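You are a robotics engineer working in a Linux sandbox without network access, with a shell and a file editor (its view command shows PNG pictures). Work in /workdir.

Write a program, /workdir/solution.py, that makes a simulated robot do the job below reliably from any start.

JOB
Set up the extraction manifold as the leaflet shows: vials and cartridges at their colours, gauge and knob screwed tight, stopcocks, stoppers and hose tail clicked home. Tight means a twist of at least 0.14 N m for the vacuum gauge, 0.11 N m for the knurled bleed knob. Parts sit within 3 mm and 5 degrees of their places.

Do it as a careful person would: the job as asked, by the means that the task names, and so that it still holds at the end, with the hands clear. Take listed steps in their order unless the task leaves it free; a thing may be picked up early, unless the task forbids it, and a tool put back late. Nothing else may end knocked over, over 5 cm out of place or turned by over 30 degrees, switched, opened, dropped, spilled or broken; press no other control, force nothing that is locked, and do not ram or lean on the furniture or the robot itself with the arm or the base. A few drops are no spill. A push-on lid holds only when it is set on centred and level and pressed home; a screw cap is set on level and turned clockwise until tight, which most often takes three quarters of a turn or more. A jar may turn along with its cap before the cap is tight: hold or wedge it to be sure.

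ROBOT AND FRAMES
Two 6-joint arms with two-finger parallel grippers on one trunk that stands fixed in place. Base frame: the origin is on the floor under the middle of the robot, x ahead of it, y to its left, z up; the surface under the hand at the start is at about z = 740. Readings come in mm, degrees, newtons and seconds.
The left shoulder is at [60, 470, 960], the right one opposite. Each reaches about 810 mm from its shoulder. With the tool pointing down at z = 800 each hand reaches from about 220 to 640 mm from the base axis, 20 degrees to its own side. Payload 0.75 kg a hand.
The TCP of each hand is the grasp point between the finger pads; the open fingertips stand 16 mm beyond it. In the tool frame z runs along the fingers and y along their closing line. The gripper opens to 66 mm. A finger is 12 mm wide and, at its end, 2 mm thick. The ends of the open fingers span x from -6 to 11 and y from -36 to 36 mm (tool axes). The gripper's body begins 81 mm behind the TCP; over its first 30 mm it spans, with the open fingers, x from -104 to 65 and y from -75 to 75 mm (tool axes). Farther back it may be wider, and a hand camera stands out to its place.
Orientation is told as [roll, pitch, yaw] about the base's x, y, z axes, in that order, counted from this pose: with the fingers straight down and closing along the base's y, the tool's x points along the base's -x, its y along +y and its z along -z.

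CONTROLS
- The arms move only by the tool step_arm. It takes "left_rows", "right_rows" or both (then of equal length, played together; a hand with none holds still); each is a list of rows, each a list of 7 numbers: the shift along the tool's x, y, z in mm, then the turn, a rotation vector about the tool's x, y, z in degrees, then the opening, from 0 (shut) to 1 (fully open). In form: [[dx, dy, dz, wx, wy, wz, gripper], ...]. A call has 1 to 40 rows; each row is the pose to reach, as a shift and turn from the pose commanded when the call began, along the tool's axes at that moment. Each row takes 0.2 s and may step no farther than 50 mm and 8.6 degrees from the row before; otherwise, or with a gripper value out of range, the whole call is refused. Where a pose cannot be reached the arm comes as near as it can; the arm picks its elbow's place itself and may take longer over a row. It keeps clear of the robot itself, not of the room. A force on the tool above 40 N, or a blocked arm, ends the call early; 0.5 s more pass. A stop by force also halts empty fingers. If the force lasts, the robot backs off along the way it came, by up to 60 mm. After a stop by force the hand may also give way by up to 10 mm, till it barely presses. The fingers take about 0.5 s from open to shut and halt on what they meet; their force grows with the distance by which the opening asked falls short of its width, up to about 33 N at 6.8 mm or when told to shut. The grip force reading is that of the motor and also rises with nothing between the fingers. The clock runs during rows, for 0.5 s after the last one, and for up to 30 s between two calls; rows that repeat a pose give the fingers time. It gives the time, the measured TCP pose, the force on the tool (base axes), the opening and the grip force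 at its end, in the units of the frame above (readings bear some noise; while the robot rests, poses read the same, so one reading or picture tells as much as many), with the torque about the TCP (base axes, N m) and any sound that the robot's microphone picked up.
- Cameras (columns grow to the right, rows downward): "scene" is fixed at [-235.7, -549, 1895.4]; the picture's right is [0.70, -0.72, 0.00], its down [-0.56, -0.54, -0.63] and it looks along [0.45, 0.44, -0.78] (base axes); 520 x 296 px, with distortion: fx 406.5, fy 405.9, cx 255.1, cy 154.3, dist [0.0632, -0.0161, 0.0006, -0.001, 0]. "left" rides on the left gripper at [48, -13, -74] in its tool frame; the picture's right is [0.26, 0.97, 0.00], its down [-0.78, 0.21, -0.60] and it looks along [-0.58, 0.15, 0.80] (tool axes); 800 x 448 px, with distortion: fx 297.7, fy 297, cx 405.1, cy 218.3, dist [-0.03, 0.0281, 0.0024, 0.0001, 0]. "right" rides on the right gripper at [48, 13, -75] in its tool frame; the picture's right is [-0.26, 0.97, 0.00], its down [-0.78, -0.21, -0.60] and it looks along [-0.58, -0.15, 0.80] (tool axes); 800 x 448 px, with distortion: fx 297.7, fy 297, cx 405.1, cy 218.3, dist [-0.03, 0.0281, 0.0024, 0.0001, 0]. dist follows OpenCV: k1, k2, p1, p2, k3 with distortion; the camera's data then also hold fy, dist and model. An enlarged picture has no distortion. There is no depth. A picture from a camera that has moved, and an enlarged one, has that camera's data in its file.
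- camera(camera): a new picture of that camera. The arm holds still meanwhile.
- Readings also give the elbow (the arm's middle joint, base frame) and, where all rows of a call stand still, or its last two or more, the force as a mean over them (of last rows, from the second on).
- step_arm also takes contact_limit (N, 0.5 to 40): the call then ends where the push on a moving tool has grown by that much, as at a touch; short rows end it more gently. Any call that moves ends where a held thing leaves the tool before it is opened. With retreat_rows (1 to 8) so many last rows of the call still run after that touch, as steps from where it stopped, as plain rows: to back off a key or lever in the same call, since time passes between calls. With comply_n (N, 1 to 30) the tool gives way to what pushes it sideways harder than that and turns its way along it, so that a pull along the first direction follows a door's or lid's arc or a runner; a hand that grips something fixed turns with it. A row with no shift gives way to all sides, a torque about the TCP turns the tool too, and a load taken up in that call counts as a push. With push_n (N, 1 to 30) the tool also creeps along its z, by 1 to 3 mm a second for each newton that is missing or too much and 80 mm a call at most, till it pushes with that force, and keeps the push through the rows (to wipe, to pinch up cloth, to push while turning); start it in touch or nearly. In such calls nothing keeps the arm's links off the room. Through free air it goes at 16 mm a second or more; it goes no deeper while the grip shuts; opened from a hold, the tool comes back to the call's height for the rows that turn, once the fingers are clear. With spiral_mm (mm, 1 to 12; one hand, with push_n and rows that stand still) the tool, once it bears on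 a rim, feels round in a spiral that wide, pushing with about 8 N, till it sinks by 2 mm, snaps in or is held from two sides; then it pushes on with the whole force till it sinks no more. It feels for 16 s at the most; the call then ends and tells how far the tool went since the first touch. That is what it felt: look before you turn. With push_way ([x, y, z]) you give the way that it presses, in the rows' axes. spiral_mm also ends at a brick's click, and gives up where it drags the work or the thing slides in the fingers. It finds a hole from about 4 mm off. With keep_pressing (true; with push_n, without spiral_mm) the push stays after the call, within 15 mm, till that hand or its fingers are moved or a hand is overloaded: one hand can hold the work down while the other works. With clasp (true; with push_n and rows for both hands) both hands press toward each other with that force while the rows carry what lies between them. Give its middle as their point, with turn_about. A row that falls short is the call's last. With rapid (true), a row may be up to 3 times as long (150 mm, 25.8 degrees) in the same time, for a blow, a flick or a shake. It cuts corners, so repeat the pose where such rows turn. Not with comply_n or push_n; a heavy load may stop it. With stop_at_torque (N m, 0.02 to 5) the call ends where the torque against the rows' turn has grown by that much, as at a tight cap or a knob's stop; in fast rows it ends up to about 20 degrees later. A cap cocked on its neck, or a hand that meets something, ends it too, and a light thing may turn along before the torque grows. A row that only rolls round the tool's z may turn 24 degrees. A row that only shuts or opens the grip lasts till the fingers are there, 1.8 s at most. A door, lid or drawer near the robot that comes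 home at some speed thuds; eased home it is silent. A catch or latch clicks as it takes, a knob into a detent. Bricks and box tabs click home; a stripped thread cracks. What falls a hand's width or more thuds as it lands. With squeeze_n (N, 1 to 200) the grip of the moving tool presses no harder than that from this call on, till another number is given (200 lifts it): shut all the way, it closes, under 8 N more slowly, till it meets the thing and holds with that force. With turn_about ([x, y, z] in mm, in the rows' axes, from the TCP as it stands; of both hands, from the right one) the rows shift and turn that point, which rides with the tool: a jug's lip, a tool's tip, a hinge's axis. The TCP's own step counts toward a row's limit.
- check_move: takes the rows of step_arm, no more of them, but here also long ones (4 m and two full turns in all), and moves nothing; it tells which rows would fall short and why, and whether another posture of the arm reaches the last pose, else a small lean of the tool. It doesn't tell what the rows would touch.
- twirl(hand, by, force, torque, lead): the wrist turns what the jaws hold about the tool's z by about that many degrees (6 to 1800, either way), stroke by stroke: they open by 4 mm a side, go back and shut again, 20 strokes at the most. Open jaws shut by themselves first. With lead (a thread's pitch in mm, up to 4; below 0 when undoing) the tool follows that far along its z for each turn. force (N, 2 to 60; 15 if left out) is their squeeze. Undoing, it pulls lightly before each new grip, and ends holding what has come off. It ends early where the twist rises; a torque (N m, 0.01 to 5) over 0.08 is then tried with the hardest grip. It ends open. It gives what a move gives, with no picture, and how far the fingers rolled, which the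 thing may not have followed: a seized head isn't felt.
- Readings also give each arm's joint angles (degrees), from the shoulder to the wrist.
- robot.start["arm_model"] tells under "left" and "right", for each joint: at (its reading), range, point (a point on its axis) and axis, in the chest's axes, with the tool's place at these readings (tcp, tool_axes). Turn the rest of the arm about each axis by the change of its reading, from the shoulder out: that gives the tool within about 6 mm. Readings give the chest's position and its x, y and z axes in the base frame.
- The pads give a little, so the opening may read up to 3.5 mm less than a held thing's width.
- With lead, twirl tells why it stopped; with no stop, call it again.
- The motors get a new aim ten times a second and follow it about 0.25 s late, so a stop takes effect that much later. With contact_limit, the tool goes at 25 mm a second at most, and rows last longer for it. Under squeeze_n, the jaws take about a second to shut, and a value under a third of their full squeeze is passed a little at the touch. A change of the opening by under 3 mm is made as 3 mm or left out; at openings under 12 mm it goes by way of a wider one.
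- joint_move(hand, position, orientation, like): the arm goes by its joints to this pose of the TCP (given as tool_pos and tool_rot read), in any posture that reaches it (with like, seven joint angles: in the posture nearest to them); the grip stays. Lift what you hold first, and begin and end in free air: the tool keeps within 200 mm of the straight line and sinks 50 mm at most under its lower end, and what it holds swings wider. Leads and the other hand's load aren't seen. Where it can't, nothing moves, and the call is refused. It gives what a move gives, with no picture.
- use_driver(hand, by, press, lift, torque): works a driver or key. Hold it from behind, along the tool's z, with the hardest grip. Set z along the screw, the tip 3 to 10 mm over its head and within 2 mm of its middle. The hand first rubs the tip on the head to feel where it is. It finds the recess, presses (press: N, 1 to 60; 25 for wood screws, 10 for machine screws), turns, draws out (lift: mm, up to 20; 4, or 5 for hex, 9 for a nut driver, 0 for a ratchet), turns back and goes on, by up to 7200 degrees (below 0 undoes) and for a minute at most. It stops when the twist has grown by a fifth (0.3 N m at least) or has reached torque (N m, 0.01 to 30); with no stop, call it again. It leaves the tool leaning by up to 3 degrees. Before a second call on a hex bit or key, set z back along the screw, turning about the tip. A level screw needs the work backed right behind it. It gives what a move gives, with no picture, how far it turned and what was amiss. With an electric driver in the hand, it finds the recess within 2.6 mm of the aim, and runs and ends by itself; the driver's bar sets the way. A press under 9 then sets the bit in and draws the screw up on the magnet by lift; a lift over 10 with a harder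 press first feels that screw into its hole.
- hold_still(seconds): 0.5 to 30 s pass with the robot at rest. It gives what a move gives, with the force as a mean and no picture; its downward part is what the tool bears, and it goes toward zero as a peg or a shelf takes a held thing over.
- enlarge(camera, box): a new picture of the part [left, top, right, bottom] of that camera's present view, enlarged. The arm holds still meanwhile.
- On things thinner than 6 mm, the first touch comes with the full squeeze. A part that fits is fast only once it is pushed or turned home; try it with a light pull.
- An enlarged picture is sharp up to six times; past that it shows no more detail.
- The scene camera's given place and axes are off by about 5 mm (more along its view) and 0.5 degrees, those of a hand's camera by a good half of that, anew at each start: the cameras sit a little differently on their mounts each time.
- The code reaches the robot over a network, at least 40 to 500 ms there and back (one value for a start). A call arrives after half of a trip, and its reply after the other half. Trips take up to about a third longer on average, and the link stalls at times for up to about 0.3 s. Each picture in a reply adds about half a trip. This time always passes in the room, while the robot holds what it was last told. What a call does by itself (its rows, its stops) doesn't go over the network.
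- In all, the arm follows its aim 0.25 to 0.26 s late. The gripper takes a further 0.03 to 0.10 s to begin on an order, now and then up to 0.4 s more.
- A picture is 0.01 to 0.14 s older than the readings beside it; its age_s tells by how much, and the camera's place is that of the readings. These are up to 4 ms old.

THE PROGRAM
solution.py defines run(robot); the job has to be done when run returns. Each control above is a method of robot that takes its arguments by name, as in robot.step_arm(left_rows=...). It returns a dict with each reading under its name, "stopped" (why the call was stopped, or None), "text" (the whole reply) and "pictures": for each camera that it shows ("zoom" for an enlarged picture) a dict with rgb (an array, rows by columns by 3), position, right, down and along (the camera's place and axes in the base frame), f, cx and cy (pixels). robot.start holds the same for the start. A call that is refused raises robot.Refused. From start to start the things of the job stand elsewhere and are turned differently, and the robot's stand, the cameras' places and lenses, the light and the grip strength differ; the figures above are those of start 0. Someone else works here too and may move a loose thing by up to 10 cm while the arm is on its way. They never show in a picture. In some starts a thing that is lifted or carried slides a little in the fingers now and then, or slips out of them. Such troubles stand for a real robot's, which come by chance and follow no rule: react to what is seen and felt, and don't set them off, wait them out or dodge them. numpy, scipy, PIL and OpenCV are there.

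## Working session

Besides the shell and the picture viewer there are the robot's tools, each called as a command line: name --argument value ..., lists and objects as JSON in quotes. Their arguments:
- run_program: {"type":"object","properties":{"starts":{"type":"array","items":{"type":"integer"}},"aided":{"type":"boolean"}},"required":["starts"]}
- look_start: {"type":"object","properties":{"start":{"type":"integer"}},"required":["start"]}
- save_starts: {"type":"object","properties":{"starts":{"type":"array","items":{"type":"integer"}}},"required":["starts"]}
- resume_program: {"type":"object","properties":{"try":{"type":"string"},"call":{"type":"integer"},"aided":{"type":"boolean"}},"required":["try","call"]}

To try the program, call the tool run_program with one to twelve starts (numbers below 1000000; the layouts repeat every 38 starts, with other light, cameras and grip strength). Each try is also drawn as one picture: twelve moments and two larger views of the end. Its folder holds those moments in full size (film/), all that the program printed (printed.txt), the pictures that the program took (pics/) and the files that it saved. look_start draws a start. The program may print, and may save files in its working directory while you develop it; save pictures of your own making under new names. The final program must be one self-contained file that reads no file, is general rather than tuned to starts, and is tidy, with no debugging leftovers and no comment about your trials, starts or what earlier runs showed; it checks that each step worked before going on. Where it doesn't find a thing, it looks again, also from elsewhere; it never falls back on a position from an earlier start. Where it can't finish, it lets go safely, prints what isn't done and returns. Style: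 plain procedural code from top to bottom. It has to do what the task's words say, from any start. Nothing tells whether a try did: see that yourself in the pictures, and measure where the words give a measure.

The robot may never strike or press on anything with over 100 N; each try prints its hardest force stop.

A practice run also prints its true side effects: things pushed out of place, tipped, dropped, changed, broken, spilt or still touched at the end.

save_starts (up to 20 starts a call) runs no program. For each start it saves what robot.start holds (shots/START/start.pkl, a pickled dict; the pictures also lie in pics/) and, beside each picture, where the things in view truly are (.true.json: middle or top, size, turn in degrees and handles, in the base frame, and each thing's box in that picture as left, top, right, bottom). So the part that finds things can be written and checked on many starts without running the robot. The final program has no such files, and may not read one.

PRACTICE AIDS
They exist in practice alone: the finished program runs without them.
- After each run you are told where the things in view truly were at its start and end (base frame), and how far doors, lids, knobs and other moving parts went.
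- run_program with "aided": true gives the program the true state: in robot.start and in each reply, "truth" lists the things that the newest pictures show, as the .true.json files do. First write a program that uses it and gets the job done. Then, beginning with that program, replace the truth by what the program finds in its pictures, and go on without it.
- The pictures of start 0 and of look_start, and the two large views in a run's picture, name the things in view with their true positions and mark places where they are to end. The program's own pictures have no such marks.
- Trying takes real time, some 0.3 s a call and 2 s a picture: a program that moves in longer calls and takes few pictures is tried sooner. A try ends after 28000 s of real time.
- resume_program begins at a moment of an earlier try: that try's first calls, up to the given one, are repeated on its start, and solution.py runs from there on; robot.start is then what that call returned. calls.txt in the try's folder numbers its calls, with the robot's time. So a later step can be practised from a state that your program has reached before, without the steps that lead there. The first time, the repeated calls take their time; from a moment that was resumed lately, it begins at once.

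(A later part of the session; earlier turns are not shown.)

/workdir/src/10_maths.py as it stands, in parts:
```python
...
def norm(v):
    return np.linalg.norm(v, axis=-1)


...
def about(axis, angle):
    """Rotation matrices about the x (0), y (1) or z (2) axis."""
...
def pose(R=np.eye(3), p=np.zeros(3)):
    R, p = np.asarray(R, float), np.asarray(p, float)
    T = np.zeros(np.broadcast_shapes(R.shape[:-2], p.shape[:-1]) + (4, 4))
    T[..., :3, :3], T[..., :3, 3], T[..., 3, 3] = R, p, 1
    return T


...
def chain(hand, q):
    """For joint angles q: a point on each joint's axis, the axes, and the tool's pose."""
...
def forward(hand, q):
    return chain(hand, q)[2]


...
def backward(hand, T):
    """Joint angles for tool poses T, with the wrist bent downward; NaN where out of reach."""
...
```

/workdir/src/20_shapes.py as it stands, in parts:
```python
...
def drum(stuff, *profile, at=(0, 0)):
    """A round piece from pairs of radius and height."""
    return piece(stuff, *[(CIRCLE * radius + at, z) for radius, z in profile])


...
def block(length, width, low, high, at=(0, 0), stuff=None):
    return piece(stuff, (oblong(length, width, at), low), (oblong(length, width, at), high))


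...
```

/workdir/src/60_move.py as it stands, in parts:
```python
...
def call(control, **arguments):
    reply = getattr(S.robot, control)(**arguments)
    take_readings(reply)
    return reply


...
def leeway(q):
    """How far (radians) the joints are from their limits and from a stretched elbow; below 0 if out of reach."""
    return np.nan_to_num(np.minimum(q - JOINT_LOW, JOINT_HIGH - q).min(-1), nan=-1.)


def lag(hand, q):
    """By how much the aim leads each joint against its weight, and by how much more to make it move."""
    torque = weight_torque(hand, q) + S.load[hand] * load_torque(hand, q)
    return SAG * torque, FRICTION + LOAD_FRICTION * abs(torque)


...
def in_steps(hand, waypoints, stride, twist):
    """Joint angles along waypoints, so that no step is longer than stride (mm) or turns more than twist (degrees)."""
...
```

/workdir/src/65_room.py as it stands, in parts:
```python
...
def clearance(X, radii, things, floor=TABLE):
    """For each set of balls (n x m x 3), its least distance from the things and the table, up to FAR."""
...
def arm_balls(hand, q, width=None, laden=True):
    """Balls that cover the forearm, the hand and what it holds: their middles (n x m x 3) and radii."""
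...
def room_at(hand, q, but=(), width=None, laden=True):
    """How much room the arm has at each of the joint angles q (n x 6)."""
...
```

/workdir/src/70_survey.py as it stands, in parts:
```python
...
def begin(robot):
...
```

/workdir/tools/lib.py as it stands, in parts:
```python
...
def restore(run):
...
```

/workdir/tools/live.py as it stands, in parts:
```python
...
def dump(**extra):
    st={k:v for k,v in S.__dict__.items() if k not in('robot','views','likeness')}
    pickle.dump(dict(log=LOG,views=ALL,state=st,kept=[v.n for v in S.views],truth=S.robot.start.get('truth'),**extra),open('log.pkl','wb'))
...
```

```bash
cd /workdir; cat src/60_move.py src/65_room.py
```

```text
# ------------------------------------------------------------------ driving the arms

JOINT_LOW = np.array([-100, -95, 10, -165, 16, -168]) * DEG
JOINT_HIGH = np.array([100, 64, 170, 165, 120, 168]) * DEG
SAG = np.array([0, -.2, -.1, -.7, -.27, -1]) * DEG          # per N m of weight
FRICTION = np.array([.17, .55, .15, .12, .22, .18]) * DEG   # how far a joint trails its aim
LOAD_FRICTION = np.array([0, .09, .1, 0, 0, 0]) * DEG


def call(control, **arguments):
    reply = getattr(S.robot, control)(**arguments)
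    take_readings(reply)
    return reply


def take_readings(reply):
    for hand in HANDS:
        S.q[hand], S.width[hand] = joint_reading(reply, hand), float(reply[hand + "_width"])


def tool(hand):
    return true_tool(hand, S.q[hand])


def joints_for(hand, T):
    """What the joints must read for the tool to be truly at T; NaN where out of reach."""
    q = backward(hand, T)
    return q - joint_errors(hand, q - S.errors[hand][:6])


def leeway(q):
    """How far (radians) the joints are from their limits and from a stretched elbow; below 0 if out of reach."""
    return np.nan_to_num(np.minimum(q - JOINT_LOW, JOINT_HIGH - q).min(-1), nan=-1.)


def lag(hand, q):
    """By how much the aim leads each joint against its weight, and by how much more to make it move."""
    torque = weight_torque(hand, q) + S.load[hand] * load_torque(hand, q)
    return SAG * torque, FRICTION + LOAD_FRICTION * abs(torque)


def load_torque(hand, q):
    points, axes, T = chain(hand, q)
    return .00981 * np.cross(T[..., None, :3, 3] - points, axes)[..., 2]


def send(hand, aims, openings=None, **options):
    """Plays aims for the joints, one a row, in as many calls as it takes."""
    openings = np.broadcast_to(S.opening[hand] if openings is None else openings, len(aims))
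    for k in range(0, len(aims), 40):
        steps = gap(forward(hand, S.aim[hand]), forward(hand, aims[k:k + 40]))
        rows = np.c_[steps[:, :3], steps[:, 3:] / DEG, np.clip(openings[k:k + 40] / FULL_OPENING, 0, 1)]
        reply = call("step_arm", **{hand + "_rows": rows.round(4).tolist()}, **options)
        S.aim[hand], S.opening[hand] = aims[k:k + 40][-1], float(openings[k:k + 40][-1])
        if "out of reach" in reply["text"]:
            reply["stopped"] = reply["stopped"] or "out of reach"
        if reply["stopped"]:
            S.aim[hand] = S.q[hand] + lag(hand, S.q[hand])[0] + S.trim[hand]
            break
    return reply


def in_steps(hand, waypoints, stride, twist):
    """Joint angles along waypoints, so that no step is longer than stride (mm) or turns more than twist (degrees)."""
    dense = np.vstack([np.linspace(a, b, 24, endpoint=False) for a, b in zip(waypoints[:-1], waypoints[1:])] + [waypoints[-1]])
    T = forward(hand, dense)
    steps = gap(T[:-1], T[1:])
    effort = np.max([norm(steps[:, :3]) / stride, norm(steps[:, 3:]) / DEG / twist, abs(np.diff(dense, axis=0)).max(1) / DEG / twist / 1.2], 0)
    way = np.r_[0, np.cumsum(effort + 1e-9)]
    marks = [0.]
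    while marks[-1] < way[-1]:
        marks.append(marks[-1] + min(1., .3 + .35 * (len(marks) - 1), .2 + .45 * (way[-1] - marks[-1])))
    marks = np.array(marks[1:]) * way[-1] / marks[-1]
    return np.stack([np.interp(marks, way, dense[:, j]) for j in range(6)], 1)


def follow(hand, waypoints, stride=42., twist=7., dwell=2, opening=None, **options):
    """Takes the joints through waypoints, leading each by its lag, and leaves them at rest in the last."""
    path = in_steps(hand, np.vstack([S.q[hand], waypoints]), stride, twist)
    way = np.tanh(np.diff(np.vstack([S.q[hand], path]), axis=0) * len(path) ** .5 / (.06 * DEG))
    sag, friction = lag(hand, path)
    aims = path + sag + way * friction + S.trim[hand]
    rest = path[-1] + sag[-1] + S.trim[hand]
    aims = np.vstack([aims] + [aims[-1]] * dwell + [rest])
    return send(hand, aims, opening, **options)


def resync(hand):
    """Gives the arm an absolute aim again, where it stands in free air."""
    S.aim[hand], S.trim[hand] = S.q[hand] + lag(hand, S.q[hand])[0], np.zeros(6)
    T = forward(hand, S.aim[hand])
    angles = Rotation.from_matrix(T[:3, :3] @ TOOL_DOWN).as_euler("xyz", degrees=True)
    try:
        call("joint_move", hand=hand, position=T[:3, 3].tolist(), orientation=angles.tolist(),
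             like=np.insert(S.aim[hand] / joint_signs(hand), 2, 0).tolist())
    except S.robot.Refused:
        pass


def arrive(hand, goal, within=.5, tries=4):
    """Corrects the joints till the tool is at their goal."""
    for _ in range(tries):
        miss = gap(forward(hand, S.q[hand]), forward(hand, goal))
        if norm(miss[:3]) + 30 * norm(miss[3:]) < within:
            break
        if follow(hand, goal, dwell=3)["stopped"]:
            break
        S.trim[hand] = S.trim[hand] + .7 * np.clip(goal - S.q[hand], -.5 * DEG, .5 * DEG)


# ------------------------------------------------------------------ keeping clear

FAR = 60.
HAND_BODY = np.array([*[(x, y, -97, 17) for x in (-14, 18) for y in range(-60, 61, 20)],
                      *[(x, y, z, 19) for x in (-45, -66, -86) for y in (-10, 10) for z in (-100, -128)],
                      (48, -13, -82, 17), (48, 13, -82, 17), (30, 0, -110, 22),
                      (0, 0, -130, 42), (0, 0, -165, 42), (0, 0, -200, 38)], float)
STAND = Record(T=np.eye(4), shape=[block(600, 1400, 0, 835, (-115, 0))])
WALL = Record(T=np.eye(4), shape=[block(200, 3000, 0, 1300, (980, 0))])


def hand_balls(width):
    """Balls (x, y, z, radius) that cover the gripper, in the tool's frame."""
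    balls = []
    for z in (16.5, 11, 4, -4, -13, -24, -36, -46, -57, -68, -79):
        x0, x1, y0, y1 = (np.interp(-z, [-16.5, 38, 46, 57, 68, 80], sizes) for sizes in (
            [-2.7, -21.3, -24, -26, -28, -28], [7.2, 18, 26, 34, 28, 26], [0, 5, 6, 6, 6, 6], [1.7, 25.7, 28, 31, 33, 33]))
        section = lattice(x1 - x0, y1 - y0, 3 if z > -10 else 4, 2, ((x0 + x1) / 2, (width + y0 + y1) / 2))
        balls += [(x, side * y, z, 0) for x, y in section for side in (-1, 1)]
    return np.vstack([balls, HAND_BODY])


def thing_balls(thing):
    """Balls that cover a thing, in its own frame."""
    balls = []
    for p in thing.shape:
        if p.round:
            radius = min(p.half[0], p.half[2] + 3)
            rim = CIRCLE[::6] * (p.half[0] - radius) if p.half[0] > radius + 1 else np.zeros((1, 2))
            balls += [(*(p.middle[:2] + at), z, radius) for at in rim for z in np.linspace(p.low, p.high, 2 + int(p.half[2] / 8))]
        elif p.half[2] > 0:
            outline = lattice(*2 * p.half[:2], *(2 + p.half[:2] // 8).astype(int), p.middle[:2], hollow=True)
            balls += [(*at, z, 0) for at in outline for z in (p.low, p.high)]
    return np.array(balls)


def distance_to(thing, X):
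    """Signed distance from points (n x 3) to a thing."""
    X = apply(inv(thing.T), X).astype(np.float32)
    least = np.full(len(X), 1e3, np.float32)
    for p in thing.shape:
        if p.half[2] > 0:
            x, y, z = abs(X - p.middle.astype(np.float32)).T
            if p.round:
                flat = np.hypot(x, y) - p.half[0]
            else:
                x, y = x - p.half[0], y - p.half[1]
                flat = np.hypot(x.clip(0), y.clip(0)) + np.maximum(x, y).clip(None, 0)
            z = z - p.half[2]
            least = np.minimum(least, np.hypot(flat.clip(0), z.clip(0)) + np.maximum(flat, z).clip(None, 0))
    return least


def bounds(thing):
    X = apply(thing.T, np.vstack([p.points for p in thing.shape]))
    return X.min(0), X.max(0)


def clearance(X, radii, things, floor=TABLE):
    """For each set of balls (n x m x 3), its least distance from the things and the table, up to FAR."""
    radii = np.broadcast_to(radii, X.shape[:2])
    least = np.minimum(X[..., 2] - radii - floor, FAR)
    for thing in things:
        low, high = bounds(thing)
        near = X[..., 2] - radii - least.min(1, keepdims=True) < high[2]
        for k in (0, 1):
            near &= abs(X[..., k] - (low[k] + high[k]) / 2) - radii < (high[k] - low[k]) / 2 + FAR
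        if near.any():
            least[near] = np.minimum(least[near], distance_to(thing, X[near]) - radii[near])
    return least.min(1)


def obstacles(*but):
    held = [h.thing for h in S.held.values() if h]
    return [t for t in [STAND, WALL, *S.unknown, *S.things] if not any(t is b for b in [*but, *held])]


def arm_balls(hand, q, width=None, laden=True):
    """Balls that cover the forearm, the hand and what it holds: their middles (n x m x 3) and radii."""
    balls = hand_balls(S.width[hand] if width is None else width)
    held = S.held[hand]
    if held and laden:
        own = thing_balls(held.thing)
        balls = np.vstack([balls, np.c_[apply(held.grip, own[:, :3]), own[:, 3]]])
    points, _, T = chain(hand, q + joint_errors(hand, q))
    share = np.linspace(0, .85, 6)[:, None]
    forearm = points[:, 2:3] * (1 - share) + points[:, 3:4] * share
    return np.concatenate([apply(T, balls[:, :3]), forearm], 1), np.r_[balls[:, 3], np.full(6, 36.)]


def room_at(hand, q, but=(), width=None, laden=True):
    """How much room the arm has at each of the joint angles q (n x 6)."""
    X, radii = arm_balls(hand, q, width, laden)
    room = clearance(X, radii, obstacles(*but))
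    Y, others = arm_balls(OTHER[hand], S.q[OTHER[hand]][None])
    Y, others, X, radii = Y[0, ::5], others[::5], X[:, ::5], radii[::5]
    apart = np.sqrt(np.maximum(dot(X, X)[..., None] + dot(Y, Y) - 2 * X @ Y.T, 0)) - radii[:, None] - others
    return np.minimum(room, apart.min((1, 2)) - 40)


def raised(hand, q, height):
    """Joint angles with the tool up to so much higher, drawn in toward the shoulder where it must be."""
    T = forward(hand, q)
    inward = unit((SHOULDER[hand] - T[:3, 3]) * [1, 1, 0])
    for up, back in ((1, 0), (1, .3), (1, .6), (.6, .6), (.3, .6)):
        higher = backward(hand, shift(*height * (up * EZ + back * inward)) @ T)
        if leeway(higher) > 0:
            return higher
    return q


def find_way(hand, goal, margin=22.):
    """Waypoints through free air from where the arm is to the goal."""
    start = S.q[hand]
    ends = room_at(hand, np.array([start, goal]))
    tips = forward(hand, np.array([start, goal]))[:, :3, 3]

    def free(a, b):
        q = np.linspace(a, b, 3 + int(abs(b - a) @ [20, 20, 16, 9, 9, 5]))
        need = np.minimum(margin, (ends - 2.5 + .2 * norm(forward(hand, q)[:, None, :3, 3] - tips)).min(1))
        return (room_at(hand, q) >= need).all()

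    if free(start, goal):
        return [goal]
    for height in (50, 110, 180, 260):
        first, last = raised(hand, start, height), raised(hand, goal, height)
        for way in ([start, first, goal], [start, last, goal], [start, first, last, goal]):
            if all(free(a, b) for a, b in zip(way[:-1], way[1:])):
                return way[1:]
    trees = [[[start]], [[goal]]]
    for turn_number in range(400):
        tree, other = trees[turn_number % 2], trees[1 - turn_number % 2]
        lure = np.clip((start + goal) / 2 + S.random.normal(size=6) * [.5, .5, .4, .5, .5, .9] - [0, .3, 0, 0, 0, 0], JOINT_LOW, JOINT_HIGH)
        branch = min(tree, key=lambda b: norm(b[-1] - lure))
        step = branch[-1] + (lure - branch[-1]) * min(1, S.random.uniform(.15, .8) / norm(lure - branch[-1]))
        if free(branch[-1], step):
            tree.append(branch + [step])
            meeting = min(other, key=lambda b: norm(b[-1] - step))
            if free(step, meeting[-1]):
                way = tree[-1] + meeting[::-1]
                return (way[::-1] if turn_number % 2 else way)[1:]
    raise Trouble(f"no free way for the {hand} arm")


def travel(hand, goal, **pace):
    reply = follow(hand, np.array(find_way(hand, goal)), **pace)
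    if reply["stopped"]:
        resync(hand)
        raise Trouble(f"the {hand} arm was stopped on its way: {reply['stopped']}")
```

```bash
cd /workdir; cat src/70_survey.py solution.py tools/live.py tools/lib.py
```

```text
# ------------------------------------------------------------------ looking about

CLEAR_RAY = unit([0, -.42, 1])  # a line of sight, in the camera's frame, that passes well over the fingertips
PLATES = ("chamber", "tray", "cover", "carrier")


def take_view(hand, point=None, zoom=1.):
    """A new picture from a hand's camera, enlarged about a point if one is given."""
    if point is None:
        picture = S.robot.camera(camera=hand)["pictures"][hand]
    else:
        plain = S.lens[hand]
        size = np.array([800, 448]) / zoom
        middle = pixels(plain, apply(inv(tool(hand) @ mount(hand)), point))
        corner = np.clip(middle - size / 2, 0, [800, 448] - size)
        picture = S.robot.enlarge(camera=hand, box=np.r_[corner, corner + size].astype(int).tolist())["pictures"]["zoom"]
    q = backward_near(hand, picture_pose(picture) @ inv(S.given_mount[hand]), S.q[hand])
    return make_view(hand, picture, q if np.isfinite(q).all() else S.q[hand], S.width[hand])


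def viewpoints(hand, point, distances, steepest=50, count=500, but=()):
    """Joint angles from which the camera has a free sight of a point, and the directions that it looks in."""
    slant = steepest * DEG * np.sqrt(S.random.uniform(0, 1, count))
    R = (about(2, S.random.uniform(-np.pi, np.pi, count)) @ about(1, slant) @ about(2, S.random.uniform(-np.pi, np.pi, count))
         @ TOOL_DOWN @ swing(mount(hand)[:3, :3] @ CLEAR_RAY, EZ))
    sight = R @ mount(hand)[:3, :3] @ CLEAR_RAY
    eye = point - sight * S.random.uniform(*distances, count)[:, None]
    q = joints_for(hand, pose(R, eye - R @ mount(hand)[:3, 3]))
    good = np.flatnonzero((leeway(q) > 4 * DEG) & (abs(q[:, 3]) < 110 * DEG))
    if len(good):
        line = np.linspace(point - 25 * sight[good], eye[good], 30, axis=1)
        good = good[(room_at(hand, q[good]) > 30) & (clearance(line, 0, obstacles(*S.unknown, *but)) > 4)]
    return q[good], sight[good]


def effort(hand, q):
    return (abs(q - S.q[hand]) * [2, 2, 1.5, 1, 1, .7]).max(-1)


def view_point(hand, point, distances, zoom, unlike=(), steepest=50, but=()):
    """Looks at a point from a handy place, in a direction unlike those given. None if the arm can't."""
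    q, sight = viewpoints(hand, point, distances, steepest, but=but)
    if len(q) == 0:
        return None
    cost = effort(hand, q) + 1.5 * angle_between(sight, -EZ)
    for earlier in unlike:
        cost = cost + 8 * np.maximum(40 * DEG - angle_between(sight, earlier), 0)
    travel(hand, q[cost.argmin()], dwell=1)
    view = take_view(hand, point if zoom > 1 else None, zoom)
    view.sight = sight[cost.argmin()]
    return view


def table_gain(views):
    """The factors that turn the table's colour in these views into the usual one."""
    colours = []
    for view in views:
        spots = np.c_[lattice(300, 700, 30, 60, (430, 250 * SIDE[view.hand])), np.full(1800, TABLE)]
        uv = pixels(view, apply(inv(camera_of(view)), spots))
        colours.append(sample(view.rgb, uv)[look_up(view.hidden, uv, 1) == 0] + 1.)
    colours = np.vstack(colours)
    colours = colours[colours.sum(1) > np.percentile(colours.sum(1), 35)]
    blueness = colours[:, 2] / colours[:, 0]
    return TABLE_TINT / np.median(colours[blueness > np.percentile(blueness, 45)], 0)


def sight_fingers(hand):
    """Tells from the open fingertips how the camera sits on the hand."""
    view = take_view(hand, apply(tool(hand), [2, 0, 12]), 2.6)
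    view.hidden = view.blank
    blades = [finger(side, view.width)[0] for side in (-1, 1)]
    fit = fit_shape([view], [mount(hand)], blades, np.eye(4), spread(np.eye(4), 6, .3), (60, 30, 12, 6, 3, 2))
    if fit.share > .65:
        note_sighting(view, None, inv(mount(hand)) @ fit.T, fit.firmness)
        calibrate()
    return fit.share > .65


def settle(plate, T, height=TABLE, exact=True):
    """Notes that a plate has come to rest in a new place."""
    plate.T = level(*T[:2, 3], height, yaw_of(T))
    plate.stay = Record(T=plate.T, height=height, slack=spread(plate.T, [100, 100, .3 if exact else 2], [.1, .1, 50] if exact else [1, 1, 50]))


def seek_plate(kind, view, region, height=TABLE):
    """The best fit of a plate to one view, or None."""
    camera, mode = camera_of(view), RESTS[kind][0]
    probes = [(stuff, weight, z + height, points) for stuff, weight, z, points in mode.probes]
    fits = []
    for x, y, yaw, score in vote([view], [camera], probes, region, 4, np.arange(72) * 5 * DEG, 2, 40):
        for half_turn in (0, np.pi) if kind == "tray" else (0,):
            if score > .7:
                T = level(x, y, height, yaw + half_turn)
                fits.append(fit_shape([view], [camera], SHAPES[kind], T, spread(T, [15, 15, 30], 4), (14, 9, 5, 3, 2)))
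    best = max(fits, key=lambda f: f.share * f.counts[0] ** .3, default=None)
    return best if best and best.share > .55 and best.counts[0] > 50 else None


def record(view, plate, fit):
    note_sighting(view, plate, inv(camera_of(view)) @ fit.T, fit.firmness)
    calibrate()
    for thing in S.things:
        if thing.kind in PLATES:
            thing.T = thing.stay.T


def sight_plate(view, plate):
    """Finds a known plate in a view and calibrates with it; tells whether it was seen."""
    wide = not S.calibrated
    fit = fit_shape([view], [camera_of(view)], plate.shape, plate.T, spread(plate.T, 12, 3), (20, 12, 6, 3, 2) if wide else (8, 4, 2))
    if fit.share < .55 and fit.counts[0] > 50:
        fit = seek_plate(plate.kind, view, plate.T[:2, 3] + [[-120], [120]], plate.stay.height) or fit
    seen = fit.share > .55 and fit.counts[0] > 50
    if seen:
        record(view, plate, fit)
    note("sight", view.hand, plate.kind, fit.share, fit.counts[0], S.sightings[-1].misfit, gap(plate.T, fit.T) * [1, 1, 1, 57, 57, 57])
    return seen


def known(kind):
    return [t for t in S.things if t.kind == kind]


def middle_of(thing):
    return apply(thing.T, thing.shape[0].middle + [0, 0, thing.shape[0].half[2]] if thing.kind in PLATES else thing.middle)


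def find_plates():
    """Overlooks the bench from high up till the four plates are found."""
    spots = {"left": [(420, 560), (430, 200), (600, 450), (300, 450), (480, 0), (450, 750)],
             "right": [(400, -200), (450, 50), (500, -350), (350, -80), (450, 200), (300, -300)]}
    for hand in HANDS:
        views = [view_point(hand, np.array([*spot, TABLE]), (430, 480), 1, steepest=25) for spot in spots[hand][:2]]
        learn_colours(hand, table_gain([v for v in views if v]))
        for spot in spots[hand]:
            if sight_fingers(hand):
                break
            view_point(hand, np.array([*spot, TABLE]), (300, 400), 1, steepest=25)
        S.views += [v for v in views if v]
    for attempt in range(12):
        for kind in PLATES:
            if not known(kind):
                fits = [(seek_plate(kind, v, BENCH), v) for v in S.views[-4 if attempt == 0 else -2:]]
                fits = [(fit, v) for fit, v in fits if fit]
                if fits:
                    fit, view = max(fits, key=lambda f: f[0].share * f[0].counts[0] ** .3)
                    plate = Record(kind=kind, name=kind, shape=SHAPES[kind], finder=view.hand)
                    settle(plate, fit.T)
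                    S.things.append(plate)
                    note("found", kind, attempt, view.hand, fit.share, fit.counts, fit.T[:3, 3], yaw_of(fit.T) / DEG)
                    record(view, plate, fit)
        if all(known(kind) for kind in PLATES):
            return
        for hand in HANDS:
            spot = spots[hand][(attempt + 2) % 6]
            S.views.append(view_point(hand, np.array([*spot, TABLE]), (330, 480), 1, steepest=30) or S.views[-1])
    raise Trouble("not found: " + ", ".join(kind for kind in PLATES if not known(kind)))


def calibrate_arm(hand, count):
    """Looks at the plates from many postures, each as unlike the earlier ones as can be."""
    plates = [t for t in S.things if t.kind in PLATES]
    choices = [(plate, q) for plate in plates
               for q in viewpoints(hand, middle_of(plate), (190, 300), 50, 400, [plate])[0][:80]]
    if not choices:
        return
    angles = np.array([q for _, q in choices]) * [1.5, 1.5, 1.5, 1, 1, .6]
    picks = [int(effort(hand, np.array([q for _, q in choices])).argmin())]
    while len(picks) < count:
        taken = np.array([sum(choices[k][0] is plate for k in picks) for plate, _ in choices])
        picks.append(int((norm(angles[:, None] - angles[picks]).min(1) / (1 + .3 * taken)).argmax()))
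    while picks:
        plate, q = choices[picks.pop(int(np.argmin([effort(hand, choices[k][1]) for k in picks])))]
        travel(hand, q, dwell=1)
        view = take_view(hand, middle_of(plate), 1.6)
        sight_plate(view, plate)
        S.views.append(view)


def park(hand):
    R = about(2, SIDE[hand] * .5) @ TOOL_DOWN
    travel(hand, backward(hand, pose(R, [270, SIDE[hand] * 560, 1080])), dwell=0)


def begin(robot):
    start = robot.start
    S.__dict__.clear()
    S.robot, S.random = robot, np.random.default_rng(1)
    S.q, S.width, S.aim, S.trim, S.gain, S.likeness = {}, {}, {}, {}, {}, {}
    S.errors = {h: np.zeros(len(ARM_SLACK)) for h in HANDS}
    S.held, S.load = dict.fromkeys(HANDS), dict.fromkeys(HANDS, 0.)
    S.things, S.views, S.sightings, S.calibrated, S.shyness = [], [], [], False, .01
    S.unknown = [Record(T=np.eye(4), shape=[block(700, 2000, 0, 875, (540, 0)), block(300, 1000, 0, 1025, (740, 150))])]
    take_readings(start)
    S.opening = dict.fromkeys(HANDS, FULL_OPENING)
    S.given_mount = {h: inv(tool_reading(start, h)) @ picture_pose(start["pictures"][h]) for h in HANDS}
    S.lens = {h: Record(f=start["pictures"][h]["f"], centre=np.array([start["pictures"][h][c] for c in ("cx", "cy")])) for h in HANDS}
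    for hand in HANDS:
        resync(hand)
    for hand in HANDS:
        park(hand)
import sys; sys.path.insert(0,'/workdir/tools')
from live import *
@guarded
def run(robot):
    begin(robot); find_plates()
    park('right'); calibrate_arm('left',12); park('left'); calibrate_arm('right',10); S.calibrated=True; calibrate(5)
    print('misfit',np.array([s.misfit for s in S.sightings]).round(0).astype(int))
    S.unknown[0].shape[0]=block(700,2000,0,835,(540,0))
    for x,y in ((300,-100),(300,-330),(480,-380),(600,-200),(500,-50)):
        S.views.append(view_point('right',np.array([x,y,750.]),(300,380),1.8,steepest=35) or S.views[-1])
    seen=set()
    for o in all_truth():
        key=(o['name'].split()[-1],o['tilt']>20,o['foot_top_z'][0]>742)
        if key in seen or o['centre'][1]>100 or key[0] in('chamber','holder','cover','carrier','leaflet','vial'): continue
        seen.add(key); un=[]; S.tag=o
        for k in range(3):
            P=np.array(o['centre'],float); q,sight=viewpoints('right',P,(170,230),72,1500,known('tray'))
            if not len(q): break
            cost=effort('right',q)*.3+3*abs(angle_between(sight,-EZ)-[1.2,1.1,.4][k])+sum(8*np.maximum(1.2-angle_between(sight,u),0) for u in un)
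            i=cost.argmin(); un.append(sight[i]); travel('right',q[i],dwell=3); take_view('right',P,2.5 if key[0]=='cartridge' else 5)
    park('right')
    for o,z in ((truth_of('vial')[1],2.5),(truth_of('red collection')[0],2.5),(truth_of('carrier')[0],1.6),(truth_of('cover')[0],1.6),(truth_of('chamber')[0],1.5),(dict(name='block',centre=middle_of(known('chamber')[0])),3)):
        un=[]; S.tag=o
        for k in range(4 if z!=2.5 else 1):
            P=np.array(o['centre'],float); q,sight=viewpoints('left',P,(200,280),78,3000,[t for t in S.things if t.kind!='tray'])
            if not len(q): break
            cost=effort('left',q)*.3+3*abs(angle_between(sight,-EZ)-[1.3,1.3,.9,.3][k])+sum(8*np.maximum(1.2-angle_between(sight,u),0) for u in un)
            i=cost.argmin(); un.append(sight[i]); travel('left',q[i],dwell=3); take_view('left',P,z)
    park('left')
"""dev harness for live experiments"""
import sys; sys.path.insert(0,'/workdir/tools')
from lib import *
import lib
LOG=[]; ECHO[0]=False
class Rec:
    def __init__(s,robot): s.r=robot; s.start=robot.start; s.Refused=robot.Refused
    def __getattr__(s,k):
        def f(**kw):
            t=time.time(); r=getattr(s.r,k)(**kw)
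            LOG.append((k,kw,{a:b for a,b in r.items() if a!='pictures'},time.time()-t)); CLOCK[0]=r.get('time_s',CLOCK[0]); return r
        return f
def save(**extra): pickle.dump(dict(log=LOG,**extra),open('log.pkl','wb'))
def extra_text(r): return ' | '.join(l for l in r['text'].split('\n') if not l.startswith(('left_','right_','chest','truth')))
ALL=[]
_take=take_view
def _logged(*a,**k):
    v=_take(*a,**k); v.n=len(ALL); v.tag=getattr(S,'tag',''); v.truth=LOG[-1][2].get('truth')
    d={a:b for a,b in v.__dict__.items() if a not in('rgb','hidden','maps','blank')}; d['png']=cv2.imencode('.png',v.rgb,[cv2.IMWRITE_PNG_COMPRESSION,1])[1]; d['blank']=np.packbits(v.blank); d['call']=len(LOG); ALL.append(d); return v
lib.take_view=take_view=_logged
def dump(**extra):
    st={k:v for k,v in S.__dict__.items() if k not in('robot','views','likeness')}
    pickle.dump(dict(log=LOG,views=ALL,state=st,kept=[v.n for v in S.views],truth=S.robot.start.get('truth'),**extra),open('log.pkl','wb'))
def truth_of(name): return [o for o in S.robot.start['truth'] if name in o['name']]

def all_truth():
    T={}
    for r in [S.robot.start]+[l[2] for l in LOG]:
        for o in r.get('truth') or []: T[(o['name'],*o['centre'])]=o
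    return list(T.values())
def guarded(fn):
    import traceback
    def run(robot):
        try: fn(Rec(robot))
        except Exception: print("".join(traceback.format_exc().splitlines(True)[-7:])); note(traceback.format_exc())
        print('cpu',round(time.process_time()),'calls',len(LOG)); dump()
    return run
"""dev: load the src parts as one namespace"""
import glob, sys, pickle, time, json, os
os.environ.setdefault('OMP_NUM_THREADS','1'); os.environ.setdefault('OPENBLAS_NUM_THREADS','1')
import numpy as np, cv2
np.set_printoptions(precision=2,suppress=True,linewidth=190)
cv2.setNumThreads(1)
NOTES=[]; ECHO=[True]; CLOCK=[0]
def note(*a):
    line=f'{CLOCK[0]:.0f} '+' '.join(f'{x:.2f}' if isinstance(x,(float,np.floating)) else str(x) for x in a)
    if ECHO[0]: print(line)
    else:
        with open('notes.txt','a') as f: f.write(line+'\n')
for _f in sorted(glob.glob('/workdir/src/[0-9]*.py')): exec(compile(open(_f).read(),_f,'exec'),globals())
def overlay(view,T,shape,im=None,k=1,marks=True,reach=3):
    im=cv2.resize(view.rgb[...,::-1],None,fx=k,fy=k,interpolation=cv2.INTER_CUBIC) if im is None else im
    e=find_edges(view,T,shape,reach); uv=pixels(view,apply(T,e.X))
    for p,t,w in zip(uv,e.target,e.weight):
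        good=w>.4 and norm(p-t)<1+view.f/900
        cv2.circle(im,tuple(np.rint(((p+.5)*k-.5)*16).astype(int)),12,(0,255,0) if good else (255,0,255),-1,cv2.LINE_AA,4)
    return im
def crop(view,T,shape,im,k=1,m=15):
    uv=pixels(view,apply(T,np.vstack([p.points for p in shape])))*k
    a=np.maximum(uv.min(0)-m,0).astype(int); b=(uv.max(0)+m).astype(int)
    return im[a[1]:max(b[1],a[1]+1),a[0]:max(b[0],a[0]+1)]
def sheet(ims,cols,w,h,out='/workdir/v/m.png',labels=None):
    rows=(len(ims)+cols-1)//cols; o=np.zeros((rows*h,cols*w,3),np.uint8)
    for k,i in enumerate(ims):
        if i.size==0: continue
        s=min(w/i.shape[1],h/i.shape[0]); i=cv2.resize(i,(max(1,int(i.shape[1]*s)),max(1,int(i.shape[0]*s))),interpolation=cv2.INTER_AREA if s<1 else cv2.INTER_CUBIC)
        r,c=divmod(k,cols); o[r*h:r*h+i.shape[0],c*w:c*w+i.shape[1]]=i
        if labels: cv2.putText(o,str(labels[k]),(c*w+3,r*h+14),0,0.45,(0,255,255),1,cv2.LINE_AA)
    cv2.imwrite(out,o)
def load_run(run,names=None):
    import ana
    L=pickle.load(open(f'/workdir/runs/{run}/log.pkl','rb')); st=L[0][2]
    S.errors={h:np.zeros(15) for h in HANDS}; S.gain={h:np.ones(3) for h in HANDS}; S.sightings=[]; S.calibrated=False; S.likeness={}; S.shyness=.01
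    S.given_mount={h:inv(tool_reading(st,h))@picture_pose(st['pictures'][h]) for h in HANDS}
    V=[]
    for p in ana.pics(run):
        h=p['hand']
        if h=='scene': continue
        v=make_view(h,p,backward_near(h,picture_pose(p)@inv(S.given_mount[h]),joint_reading(p['rd'],h)),p['rd'][h+'_width']); v.name=p.get('name'); v.zoom=p['zoom']; v.truth=p.get('truth'); V.append(v)
    for h in HANDS:
        if any(v.hand==h for v in V): learn_colours(h,table_gain([v for v in V if v.hand==h]))
    return st,V
def grid_(l,w,n,m,at=(0,0)): return np.stack(np.meshgrid(np.linspace(-l/2,l/2,n),np.linspace(-w/2,w/2,m)),-1).reshape(-1,2)+at
def ring_(l,w,n,m,at=(0,0)):
    g=grid_(l,w,n,m); return g[(abs(g[:,0])>l/2-1)|(abs(g[:,1])>w/2-1)]+at
def tune(fn,x0,V,Ts,free_pose=True,reaches=(5,3,2),sig=3.,names=None):
    """shape dimensions from views; Ts: poses in the cameras' frames"""
    x=np.array(x0,float); x0=x.copy(); Ts=list(Ts); n=len(x)
    for reach in reaches:
        sh=fn(x); N=np.eye(n)/sig**2; g=(x0-x)/sig**2; res=[]; var=[fn(x+.05*d) for d in np.eye(n)]
        for k,v in enumerate(V):
            if free_pose: Ts[k]=fit_shape([v],[np.eye(4)],sh,Ts[k],spread(Ts[k],5,2),(reach,)).T
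            T=Ts[k]; e=find_edges(v,T,sh,reach)
            if len(e.X)<5: continue
            miss,Jp=edge_equations(v,T,e); uv=pixels(v,apply(T,e.X))
            def dist(p):
                H=cv2.convexHull(pixels(v,apply(T,p.points)).astype(np.float32)); return np.array([cv2.pointPolygonTest(H,(float(a),float(b)),True) for a,b in uv])
            D=np.array([dist(p) for p in sh]); own=abs(D).argmin(0); J=np.zeros((len(uv),n))
            for j in range(n):
                for i,p in enumerate(var[j]):
                    if (own==i).any() and not np.array_equal(p.points,sh[i].points): J[own==i,j]=((dist(p)-D[i])/.05)[own==i]
            w=e.weight/(1+(miss/(reach/3))**2); A=np.c_[J,Jp]; H=A.T@(A*w[:,None]); b=A.T@(w*miss)
            if free_pose:
                K=H[:n,n:]@np.linalg.inv(H[n:,n:]+np.linalg.inv(spread(T,5,2))); N+=H[:n,:n]-K@H[n:,:n]; g+=b[:n]-K@b[n:]
            else: N+=H[:n,:n]; g+=b[:n]
            res+=list(abs(miss[e.weight>.5]))
        x=x+np.linalg.solve(N,g)
    print('tuned',x,'+-',np.sqrt(np.diag(np.linalg.inv(N)))*.5,'res',np.round(np.median(res),2),len(res))
    return x,Ts
def restore(run):
    D=pickle.load(open(f'/workdir/runs/{run}/log.pkl','rb')); S.__dict__.clear(); S.__dict__.update(D['state']); S.likeness={}
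    for h in S.gain: learn_colours(h,S.gain[h])
    V=[]
    for d in D['views']:
        v=Record(**{k:x for k,x in d.items() if k not in('png','blank')}); v.rgb=cv2.imdecode(d['png'],1); v.blank=np.unpackbits(d['blank']).reshape(448,800); v.maps={}; v.hidden=finger_mask(v,(-1,1),3); V.append(v)
    S.views=[V[k] for k in D['kept']]
    for t in S.things: t.shape=SHAPES[t.kind] if t.kind in SHAPES else t.shape
    return D,V
def report_cal(free=True,rows=True):
    if free:
        for t in S.things:
            if t.kind in PLATES: t.stay.slack=spread(t.T,[100,100,10],[.1,.1,50])
    calibrate(8)
    for h in HANDS: print(h,S.errors[h]*np.r_[[57.3]*9,1,1,1,[57.3]*3])
    print({t.kind:np.round(t.stay.T[2,3]-t.stay.height,1).item() for t in S.things if t.kind in PLATES})
    for s in S.sightings:
        if s.plate:
            m=gap(s.stay.T,true_tool(s.hand,s.q)@mount(s.hand)@s.seen); 
            if rows: print(s.hand,s.plate.kind,round(s.misfit,1),np.r_[s.stay.T[:3,:3]@m[:3],s.stay.T[:3,:3]@m[3:]/DEG],weight_torque(s.hand,s.q)[1:3])
    print('misfit',np.percentile([s.misfit for s in S.sightings],[50,80,100]))
```

```bash
cd /workdir; cat > /tmp/a.py <<'E'
import sys; sys.path.insert(0,'/workdir/tools')
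from lib import *
for r in ('012_start0','012_start7','012_start30'):
    D=pickle.load(open(f'runs/{r}/log.pkl','rb'))
    print(r,len(D['log']))
    for k,kw,rep,t in D['log']:
        if 'out of reach' in rep.get('text',''):
            print(' | '.join(l for l in rep['text'].split('\n') if not l.startswith(('right_','chest','truth')))[:900])
            print(np.array(kw['left_rows'])[-1], len(kw['left_rows']))
E
python /tmp/a.py; tail -5 runs/012_start30/notes.txt
```

```text
012_start0 40
time_s: 96.3 | left_tool_pos: [185.7, 443.8, 931.4] | left_tool_rot: [-4.2, -27.8, 54.5] | left_contact_force: [2.2, -9.1, 1.8] | left_torque: [0.32, 0.01, 0.16] | left_width: 65.9 | left_grasp_force: 0.0 | left_joint angles: [57.2, -44.8, 0.0, 155.7, -28.0, 77.4, 118.9] | left_elbow: [-32.0, 612.0, 1214.9] | left hand out of reach, approached as far as the arm can: row 5 (row 5: the arm would meet the robot's body; short by 5.0 mm and 5.0 degrees) | left joints allow a turn about the tool's z of: [0.0, -10.0]
[-79.1   35.65  13.91  18.12  -2.1  133.39   1.  ] 34
012_start7 35
time_s: 90.4 | left_tool_pos: [195.4, 404.1, 925.0] | left_tool_rot: [-19.6, 44.7, -173.4] | left_contact_force: [3.8, -9.9, -4.5] | left_torque: [-0.25, 0.1, -0.28] | left_width: 65.9 | left_grasp_force: 0.1 | left_joint angles: [85.6, -26.0, 0.0, 157.1, -41.3, 80.3, -60.7] | left_elbow: [54.1, 548.0, 1255.9] | left hand out of reach, approached as far as the arm can: row 13 (row 13: the arm would meet the robot's body; short by 18.0 mm and 2.0 degrees) | left joints allow a turn about the tool's z of: [20.0, -10.0]
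[-154.37 -413.08 -231.35   49.06    2.33   -9.27    1.  ] 16
012_start30 33
           ~~~~~~~~~~~~^^
Refused: row 18 steps farther than a row can; nothing moved
```

View /workdir/start0/pics/000_scene.png

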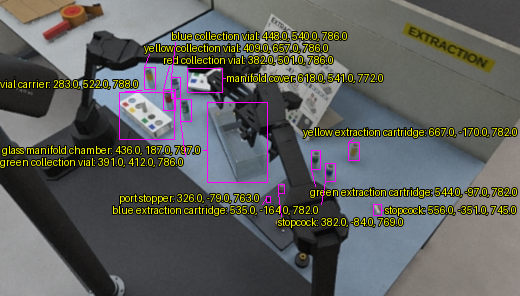

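```bash
cd /workdir; python - <<'E'
import re
p='src/60_move.py'; s=open(p).read()
old=s[s.index('def send('):s.index('def in_steps(')]
new='''def rows_for(hand, aims):
    """The rows of one call for as many of the aims as fit into it, and the aim of each row."""
    origin, last, played, rows = forward(hand, S.aim[hand]), S.aim[hand], [], [np.zeros(6)]
    for aim in aims:
        step = (gap(origin, forward(hand, aim)) - rows[-1]) / [49, 49, 49, 8.4 * DEG, 8.4 * DEG, 8.4 * DEG]
        parts = np.linspace(last, aim, 2 + int(max(norm(step[:3]), norm(step[3:])) * 1.02))[1:]
        if played and (len(rows) + len(parts) > 41 or norm(rows[-1][3:]) > 110 * DEG):
            break
        rows += list(gap(origin, forward(hand, parts)))
        played.append(len(parts))
        last = aim
    return np.array(rows[1:]) / [1, 1, 1, DEG, DEG, DEG], played


def send(hand, aims, openings=None, **options):
    """Plays aims for the joints, as a rule one a row, in as many calls as it takes."""
    openings = np.broadcast_to(S.opening[hand] if openings is None else openings, len(aims))
    while True:
        rows, played = rows_for(hand, aims)
        done = len(played)
        rows = np.c_[rows, np.repeat(np.clip(openings[:done] / FULL_OPENING, 0, 1), played)]
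        reply = call("step_arm", **{hand + "_rows": rows.round(4).tolist()}, **options)
        S.aim[hand], S.opening[hand] = aims[done - 1], float(openings[done - 1])
        if "out of reach" in reply["text"]:
            reply["stopped"] = reply["stopped"] or "out of reach"
        if reply["stopped"]:
            S.aim[hand] = S.q[hand] + lag(hand, S.q[hand])[0] + S.trim[hand]
        aims, openings = aims[done:], openings[done:]
        if reply["stopped"] or len(aims) == 0:
            return reply


'''
s=s.replace(old,new); open(p,'w').write(s)
p='src/65_room.py'; s=open(p).read()
s=s.replace('''STAND = Record(T=np.eye(4), shape=[block(600, 1400, 0, 835, (-115, 0))])''','''STAND = Record(T=np.eye(4), shape=[block(600, 1400, 0, 835, (-115, 0)),
                                   *[block(300, 200, 835, 915, (10, y)) for y in (-470, 470)],
                                   *[drum(None, (70, 915), (70, 1000), at=(60, y)) for y in (-470, 470)]])''')
s=s.replace('''    Y, others = arm_balls(OTHER[hand], S.q[OTHER[hand]][None])
''','''    points = chain(hand, q)[0]
    upper, offset = (points[:, 2] - points[:, 1])[:, None], X[:, :-6] - points[:, 1:2]
    share = np.clip(dot(offset, upper) / dot(upper, upper), 0, 1)[..., None]
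    room = np.minimum(room, (norm(offset - share * upper) - radii[:-6]).min(1) - 45)
    Y, others = arm_balls(OTHER[hand], S.q[OTHER[hand]][None])
''')
open(p,'w').write(s)
E
cp solution.py tools/collect.py
cat > solution.py <<'E'
import sys; sys.path.insert(0,'/workdir/tools')
from live import *
@guarded
def run(robot):
    begin(robot); S.unknown=[]
    rng=np.random.default_rng(0); out=[]; h='left'
    while len(out)<120:
        R=about(2,rng.uniform(-3.14,3.14))@about(1,rng.uniform(0,1.3))@about(2,rng.uniform(-3.14,3.14))@TOOL_DOWN
        q=backward(h,pose(R,[rng.uniform(120,300),rng.uniform(150,800),rng.uniform(760,980)]))
        if leeway(q)<0.02: continue
        aims=in_steps(h,np.array([S.aim[h],q]),30,6)
        rows,played=rows_for(h,aims)
        if len(played)<len(aims) or max(played)>1: continue
        r=robot.check_move(left_rows=np.c_[rows,np.ones(len(rows))].tolist())
        out.append((aims,r['text']))
    pickle.dump(out,open('probe.pkl','wb'))
    print(out[0][1]); print([o[1] for o in out if 'body' in o[1]][0])
E
```

```text
(no output)
```

run_program --starts '[0]' --aided true

```text
start 0: the program ran to its end; ended at 50 s after 124 calls; force stops 0; side effects: none; picture: runs/013_start0/film.png
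truly, at the start (base frame, mm): glass manifold chamber middle [436.0, 187.0, 797.0], turned 65.0 degrees; vial carrier middle [283.0, 522.0, 788.0], turned -91.0 degrees; manifold cover middle [618.0, 541.0, 772.0], turned -147.0 degrees; red collection vial middle [382.0, 501.0, 786.0], turned 145.0 degrees; red extraction cartridge middle [442.0, -133.0, 790.0], turned -95.0 degrees; yellow collection vial middle [409.0, 657.0, 786.0], turned 171.0 degrees; yellow extraction cartridge middle [667.0, -170.0, 782.0], turned 42.0 degrees; green collection vial middle [391.0, 412.0, 786.0], turned -88.0 degrees; green extraction cartridge middle [544.0, -97.0, 782.0], turned -31.0 degrees; blue collection vial middle [448.0, 540.0, 786.0], turned -27.0 degrees; blue extraction cartridge middle [535.0, -164.0, 782.0], turned -137.0 degrees; stopcock middle [382.0, -84.0, 769.0], turned -95.0 degrees; stopcock middle [378.0, -127.0, 769.0], turned -95.0 degrees; stopcock middle [375.0, -171.0, 769.0], turned -95.0 degrees; stopcock middle [556.0, -351.0, 745.0], turned -31.0 degrees; port stopper middle [326.0, -79.0, 763.0], turned -95.0 degrees
truly, at the end (base frame, mm): glass manifold chamber middle [436.0, 187.0, 797.0], turned 65.0 degrees; vial carrier middle [283.0, 522.0, 788.0], turned -91.0 degrees; manifold cover middle [618.0, 541.0, 772.0], turned -147.0 degrees; red collection vial middle [382.0, 501.0, 786.0], turned 145.0 degrees; red extraction cartridge middle [442.0, -133.0, 790.0], turned -95.0 degrees; yellow collection vial middle [409.0, 657.0, 786.0], turned 171.0 degrees; yellow extraction cartridge middle [667.0, -170.0, 782.0], turned 42.0 degrees; green collection vial middle [391.0, 412.0, 786.0], turned -88.0 degrees; green extraction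 cartridge middle [544.0, -97.0, 782.0], turned -31.0 degrees; blue collection vial middle [448.0, 540.0, 786.0], turned -27.0 degrees; blue extraction cartridge middle [535.0, -164.0, 782.0], turned -137.0 degrees; stopcock middle [382.0, -84.0, 769.0], turned -95.0 degrees; stopcock middle [378.0, -127.0, 769.0], turned -95.0 degrees; stopcock middle [375.0, -171.0, 769.0], turned -95.0 degrees; stopcock middle [556.0, -351.0, 745.0], turned -31.0 degrees; port stopper middle [326.0, -79.0, 763.0], turned -95.0 degrees
every row is in reach
left hand would fall short: row 19, 20 (row 19: the arm would meet the robot's body; short by 5.0 mm and 2.0 degrees; no clear posture reaches the last pose from here; it does with the tool turned by [-13.0, -7.0, -1.0] degrees about the base axes)
cpu 3 calls 124
```

```bash
cd /workdir; cat > /tmp/a.py <<'E'
import sys; sys.path.insert(0,'/workdir/tools')
from lib import *
import re
D,V=restore('013_start0'); out=pickle.load(open('runs/013_start0/probe.pkl','rb'))
S.errors={h:np.zeros(15) for h in HANDS}
ok=[];bad=[]
def parts(q):
    X,r=arm_balls('left',q[None]); return clearance(X,r,[STAND],0)[0]
for aims,t in out:
    m=re.search(r'row (\d+): ([^;]*)',t)
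    if m:
        k=int(m.group(1))-1
        print(m.group(2),forward('left',aims[k])[:3,3],(aims[k]/DEG).round(),room_at('left',aims[k:k+1]).round(),parts(aims[k]).round())
    else: ok.append(min(parts(a) for a in aims))
print(np.sort(ok).round())
E
python /tmp/a.py
```

```text
the arm would meet the robot's body [144.15 585.56 904.43] [   8.  -38.  160.   33.   68. -124.] [-27.] -27.0
the arm would meet the robot's body [269.15 463.62 813.54] [ -58.   35.  151.   68.   70. -145.] [-19.] -19.0
the arm would meet the robot's body [171.9  530.98 881.9 ] [ 55. -37. 160. -19.  60.  61.] [-11.] -11.0
the arm would meet the robot's body [234.13 472.77 795.98] [ -2.  -6. 160.   7.  21.  12.] [1.] 1.0
the arm would meet the robot's body [188.82 403.06 785.65] [-32.  12. 146.   5.  49. -12.] [-24.] -24.0
the arm would meet the robot's body [171.42 469.06 893.19] [  4. -38. 156.  -3.  67.  12.] [-18.] -18.0
the arm would meet the robot's body [150.29 626.9  829.92] [ 71.   9. 136. -10.  65. -41.] [-12.] -12.0
the arm would meet the robot's body [155.69 317.51 899.07] [ -5. -26. 163. -53.  64. -78.] [-24.] -24.0
the arm would meet the robot's body [155.23 530.16 913.47] [ -11.   10.  142.   23.   96. -134.] [3.] 3.0
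the arm would meet the robot's body [176.53 534.57 902.42] [ 24. -25. 147.   4.  71. -76.] [-20.] -20.0
the arm would meet the robot's body [234.21 276.65 790.58] [-68.  31. 119.  28.  72. -84.] [-22.] -22.0
the arm would meet the robot's body [225.89 358.42 847.61] [-75.  11. 145.  45.  68. -89.] [-12.] -12.0
the arm would meet the robot's body [229.29 619.89 795.05] [ 61.   9. 145. -36.  40. -42.] [-15.] -15.0
the arm would meet the robot's body [152.92 602.35 834.9 ] [ 58. -17. 157.  -4.  40.  52.] [-25.] -25.0
the arm would meet the robot's body [190.08 228.82 836.75] [-50.   2. 138. -26.  41. -93.] [-12.] -12.0
the arm would meet the robot's body [168.08 326.19 845.81] [ -53.  -15.  152.   -0.   44. -154.] [-6.] -6.0
the arm would meet the robot's body [204.47 296.39 860.47] [-84.   8. 139.  42.  69. -48.] [-5.] -5.0
the arm would meet the robot's body [178.83 520.78 903.67] [ 31. -37. 153.  -5.  66. -17.] [-17.] -17.0
the arm would meet the robot's body [168.86 369.54 868.45] [ -61.   -8.  145.   15.   68. -127.] [-23.] -23.0
the arm would meet the robot's body [199.39 241.41 818.41] [-66.  38. 102.  10.  95. -41.] [-24.] -24.0
the arm would meet the robot's body [135.04 596.58 865.14] [ 85.  10. 138. -19.  80.  71.] [-8.] -8.0
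the arm would meet the robot's body [188.56 428.66 846.9 ] [-27.  15. 135.   6.  80.  -1.] [-4.] -4.0
the arm would meet the robot's body [224.35 381.43 862.45] [ -26.  -33.  164.   -5.   28. -142.] [-12.] -12.0
the arm would meet the robot's body [136.19 466.95 916.67] [  1. -55. 157.  -1.  79.  18.] [-25.] -25.0
the arm would meet the robot's body [218.23 579.4  777.79] [-13.  28. 151.  63.  53. -23.] [-23.] -23.0
the arm would meet the robot's body [188.95 521.38 877.71] [ 20. -40. 160.   2.  52.  41.] [-9.] -9.0
the arm would meet the robot's body [123.87 515.73 948.5 ] [ 44. -33. 146.  -3.  93. -28.] [-18.] -18.0
the arm would meet the robot's body [201.83 221.36 825.18] [-32.  10. 146. -74.  46. -92.] [-3.] -3.0
the arm would meet the robot's body [182.19 571.02 825.92] [ 54. -18. 162. -21.  34.  55.] [-33.] -33.0
the arm would meet the robot's body [186.61 614.25 788.98] [ 35.  26. 128.  15.  68.  48.] [-23.] -23.0
the arm would meet the robot's body [192.43 304.51 783.77] [-33.  11. 145. -31.  40. -20.] [-13.] -13.0
the arm would meet the robot's body [166.91 235.61 851.72] [ -78.   -1.  137.   22.   49. -142.] [-5.] -5.0
the arm would meet the robot's body [289.55 611.99 837.21] [  66.    9.  160. -103.   51.   45.] [-6.] -6.0
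[-51. -25. -23. -21. -14. -12. -11. -11.  -6.  -5.  -4.  -2.  -0.   0.   2.   3.   3.   3.   5.   5.  10.  11.  11.  15.  16.  18.  18.  19.  19.  20.  21.  21.  23.  24.  24.  24.  28.
  29.  31.  33.  36.  36.  38.  38.  40.  41.  41.  43.  43.  43.  44.  45.  46.  47.  47.  49.  49.  51.  53.  56.  57.  57.  59.  60.  60.  60.  60.  60.  60.  60.  60.  60.  60.  60.
  60.  60.  60.  60.  60.  60.  60.  60.  60.  60.  60.  60.  60.]
```

```bash
cd /workdir; cp tools/collect.py solution.py
```

```text
(no output)
```

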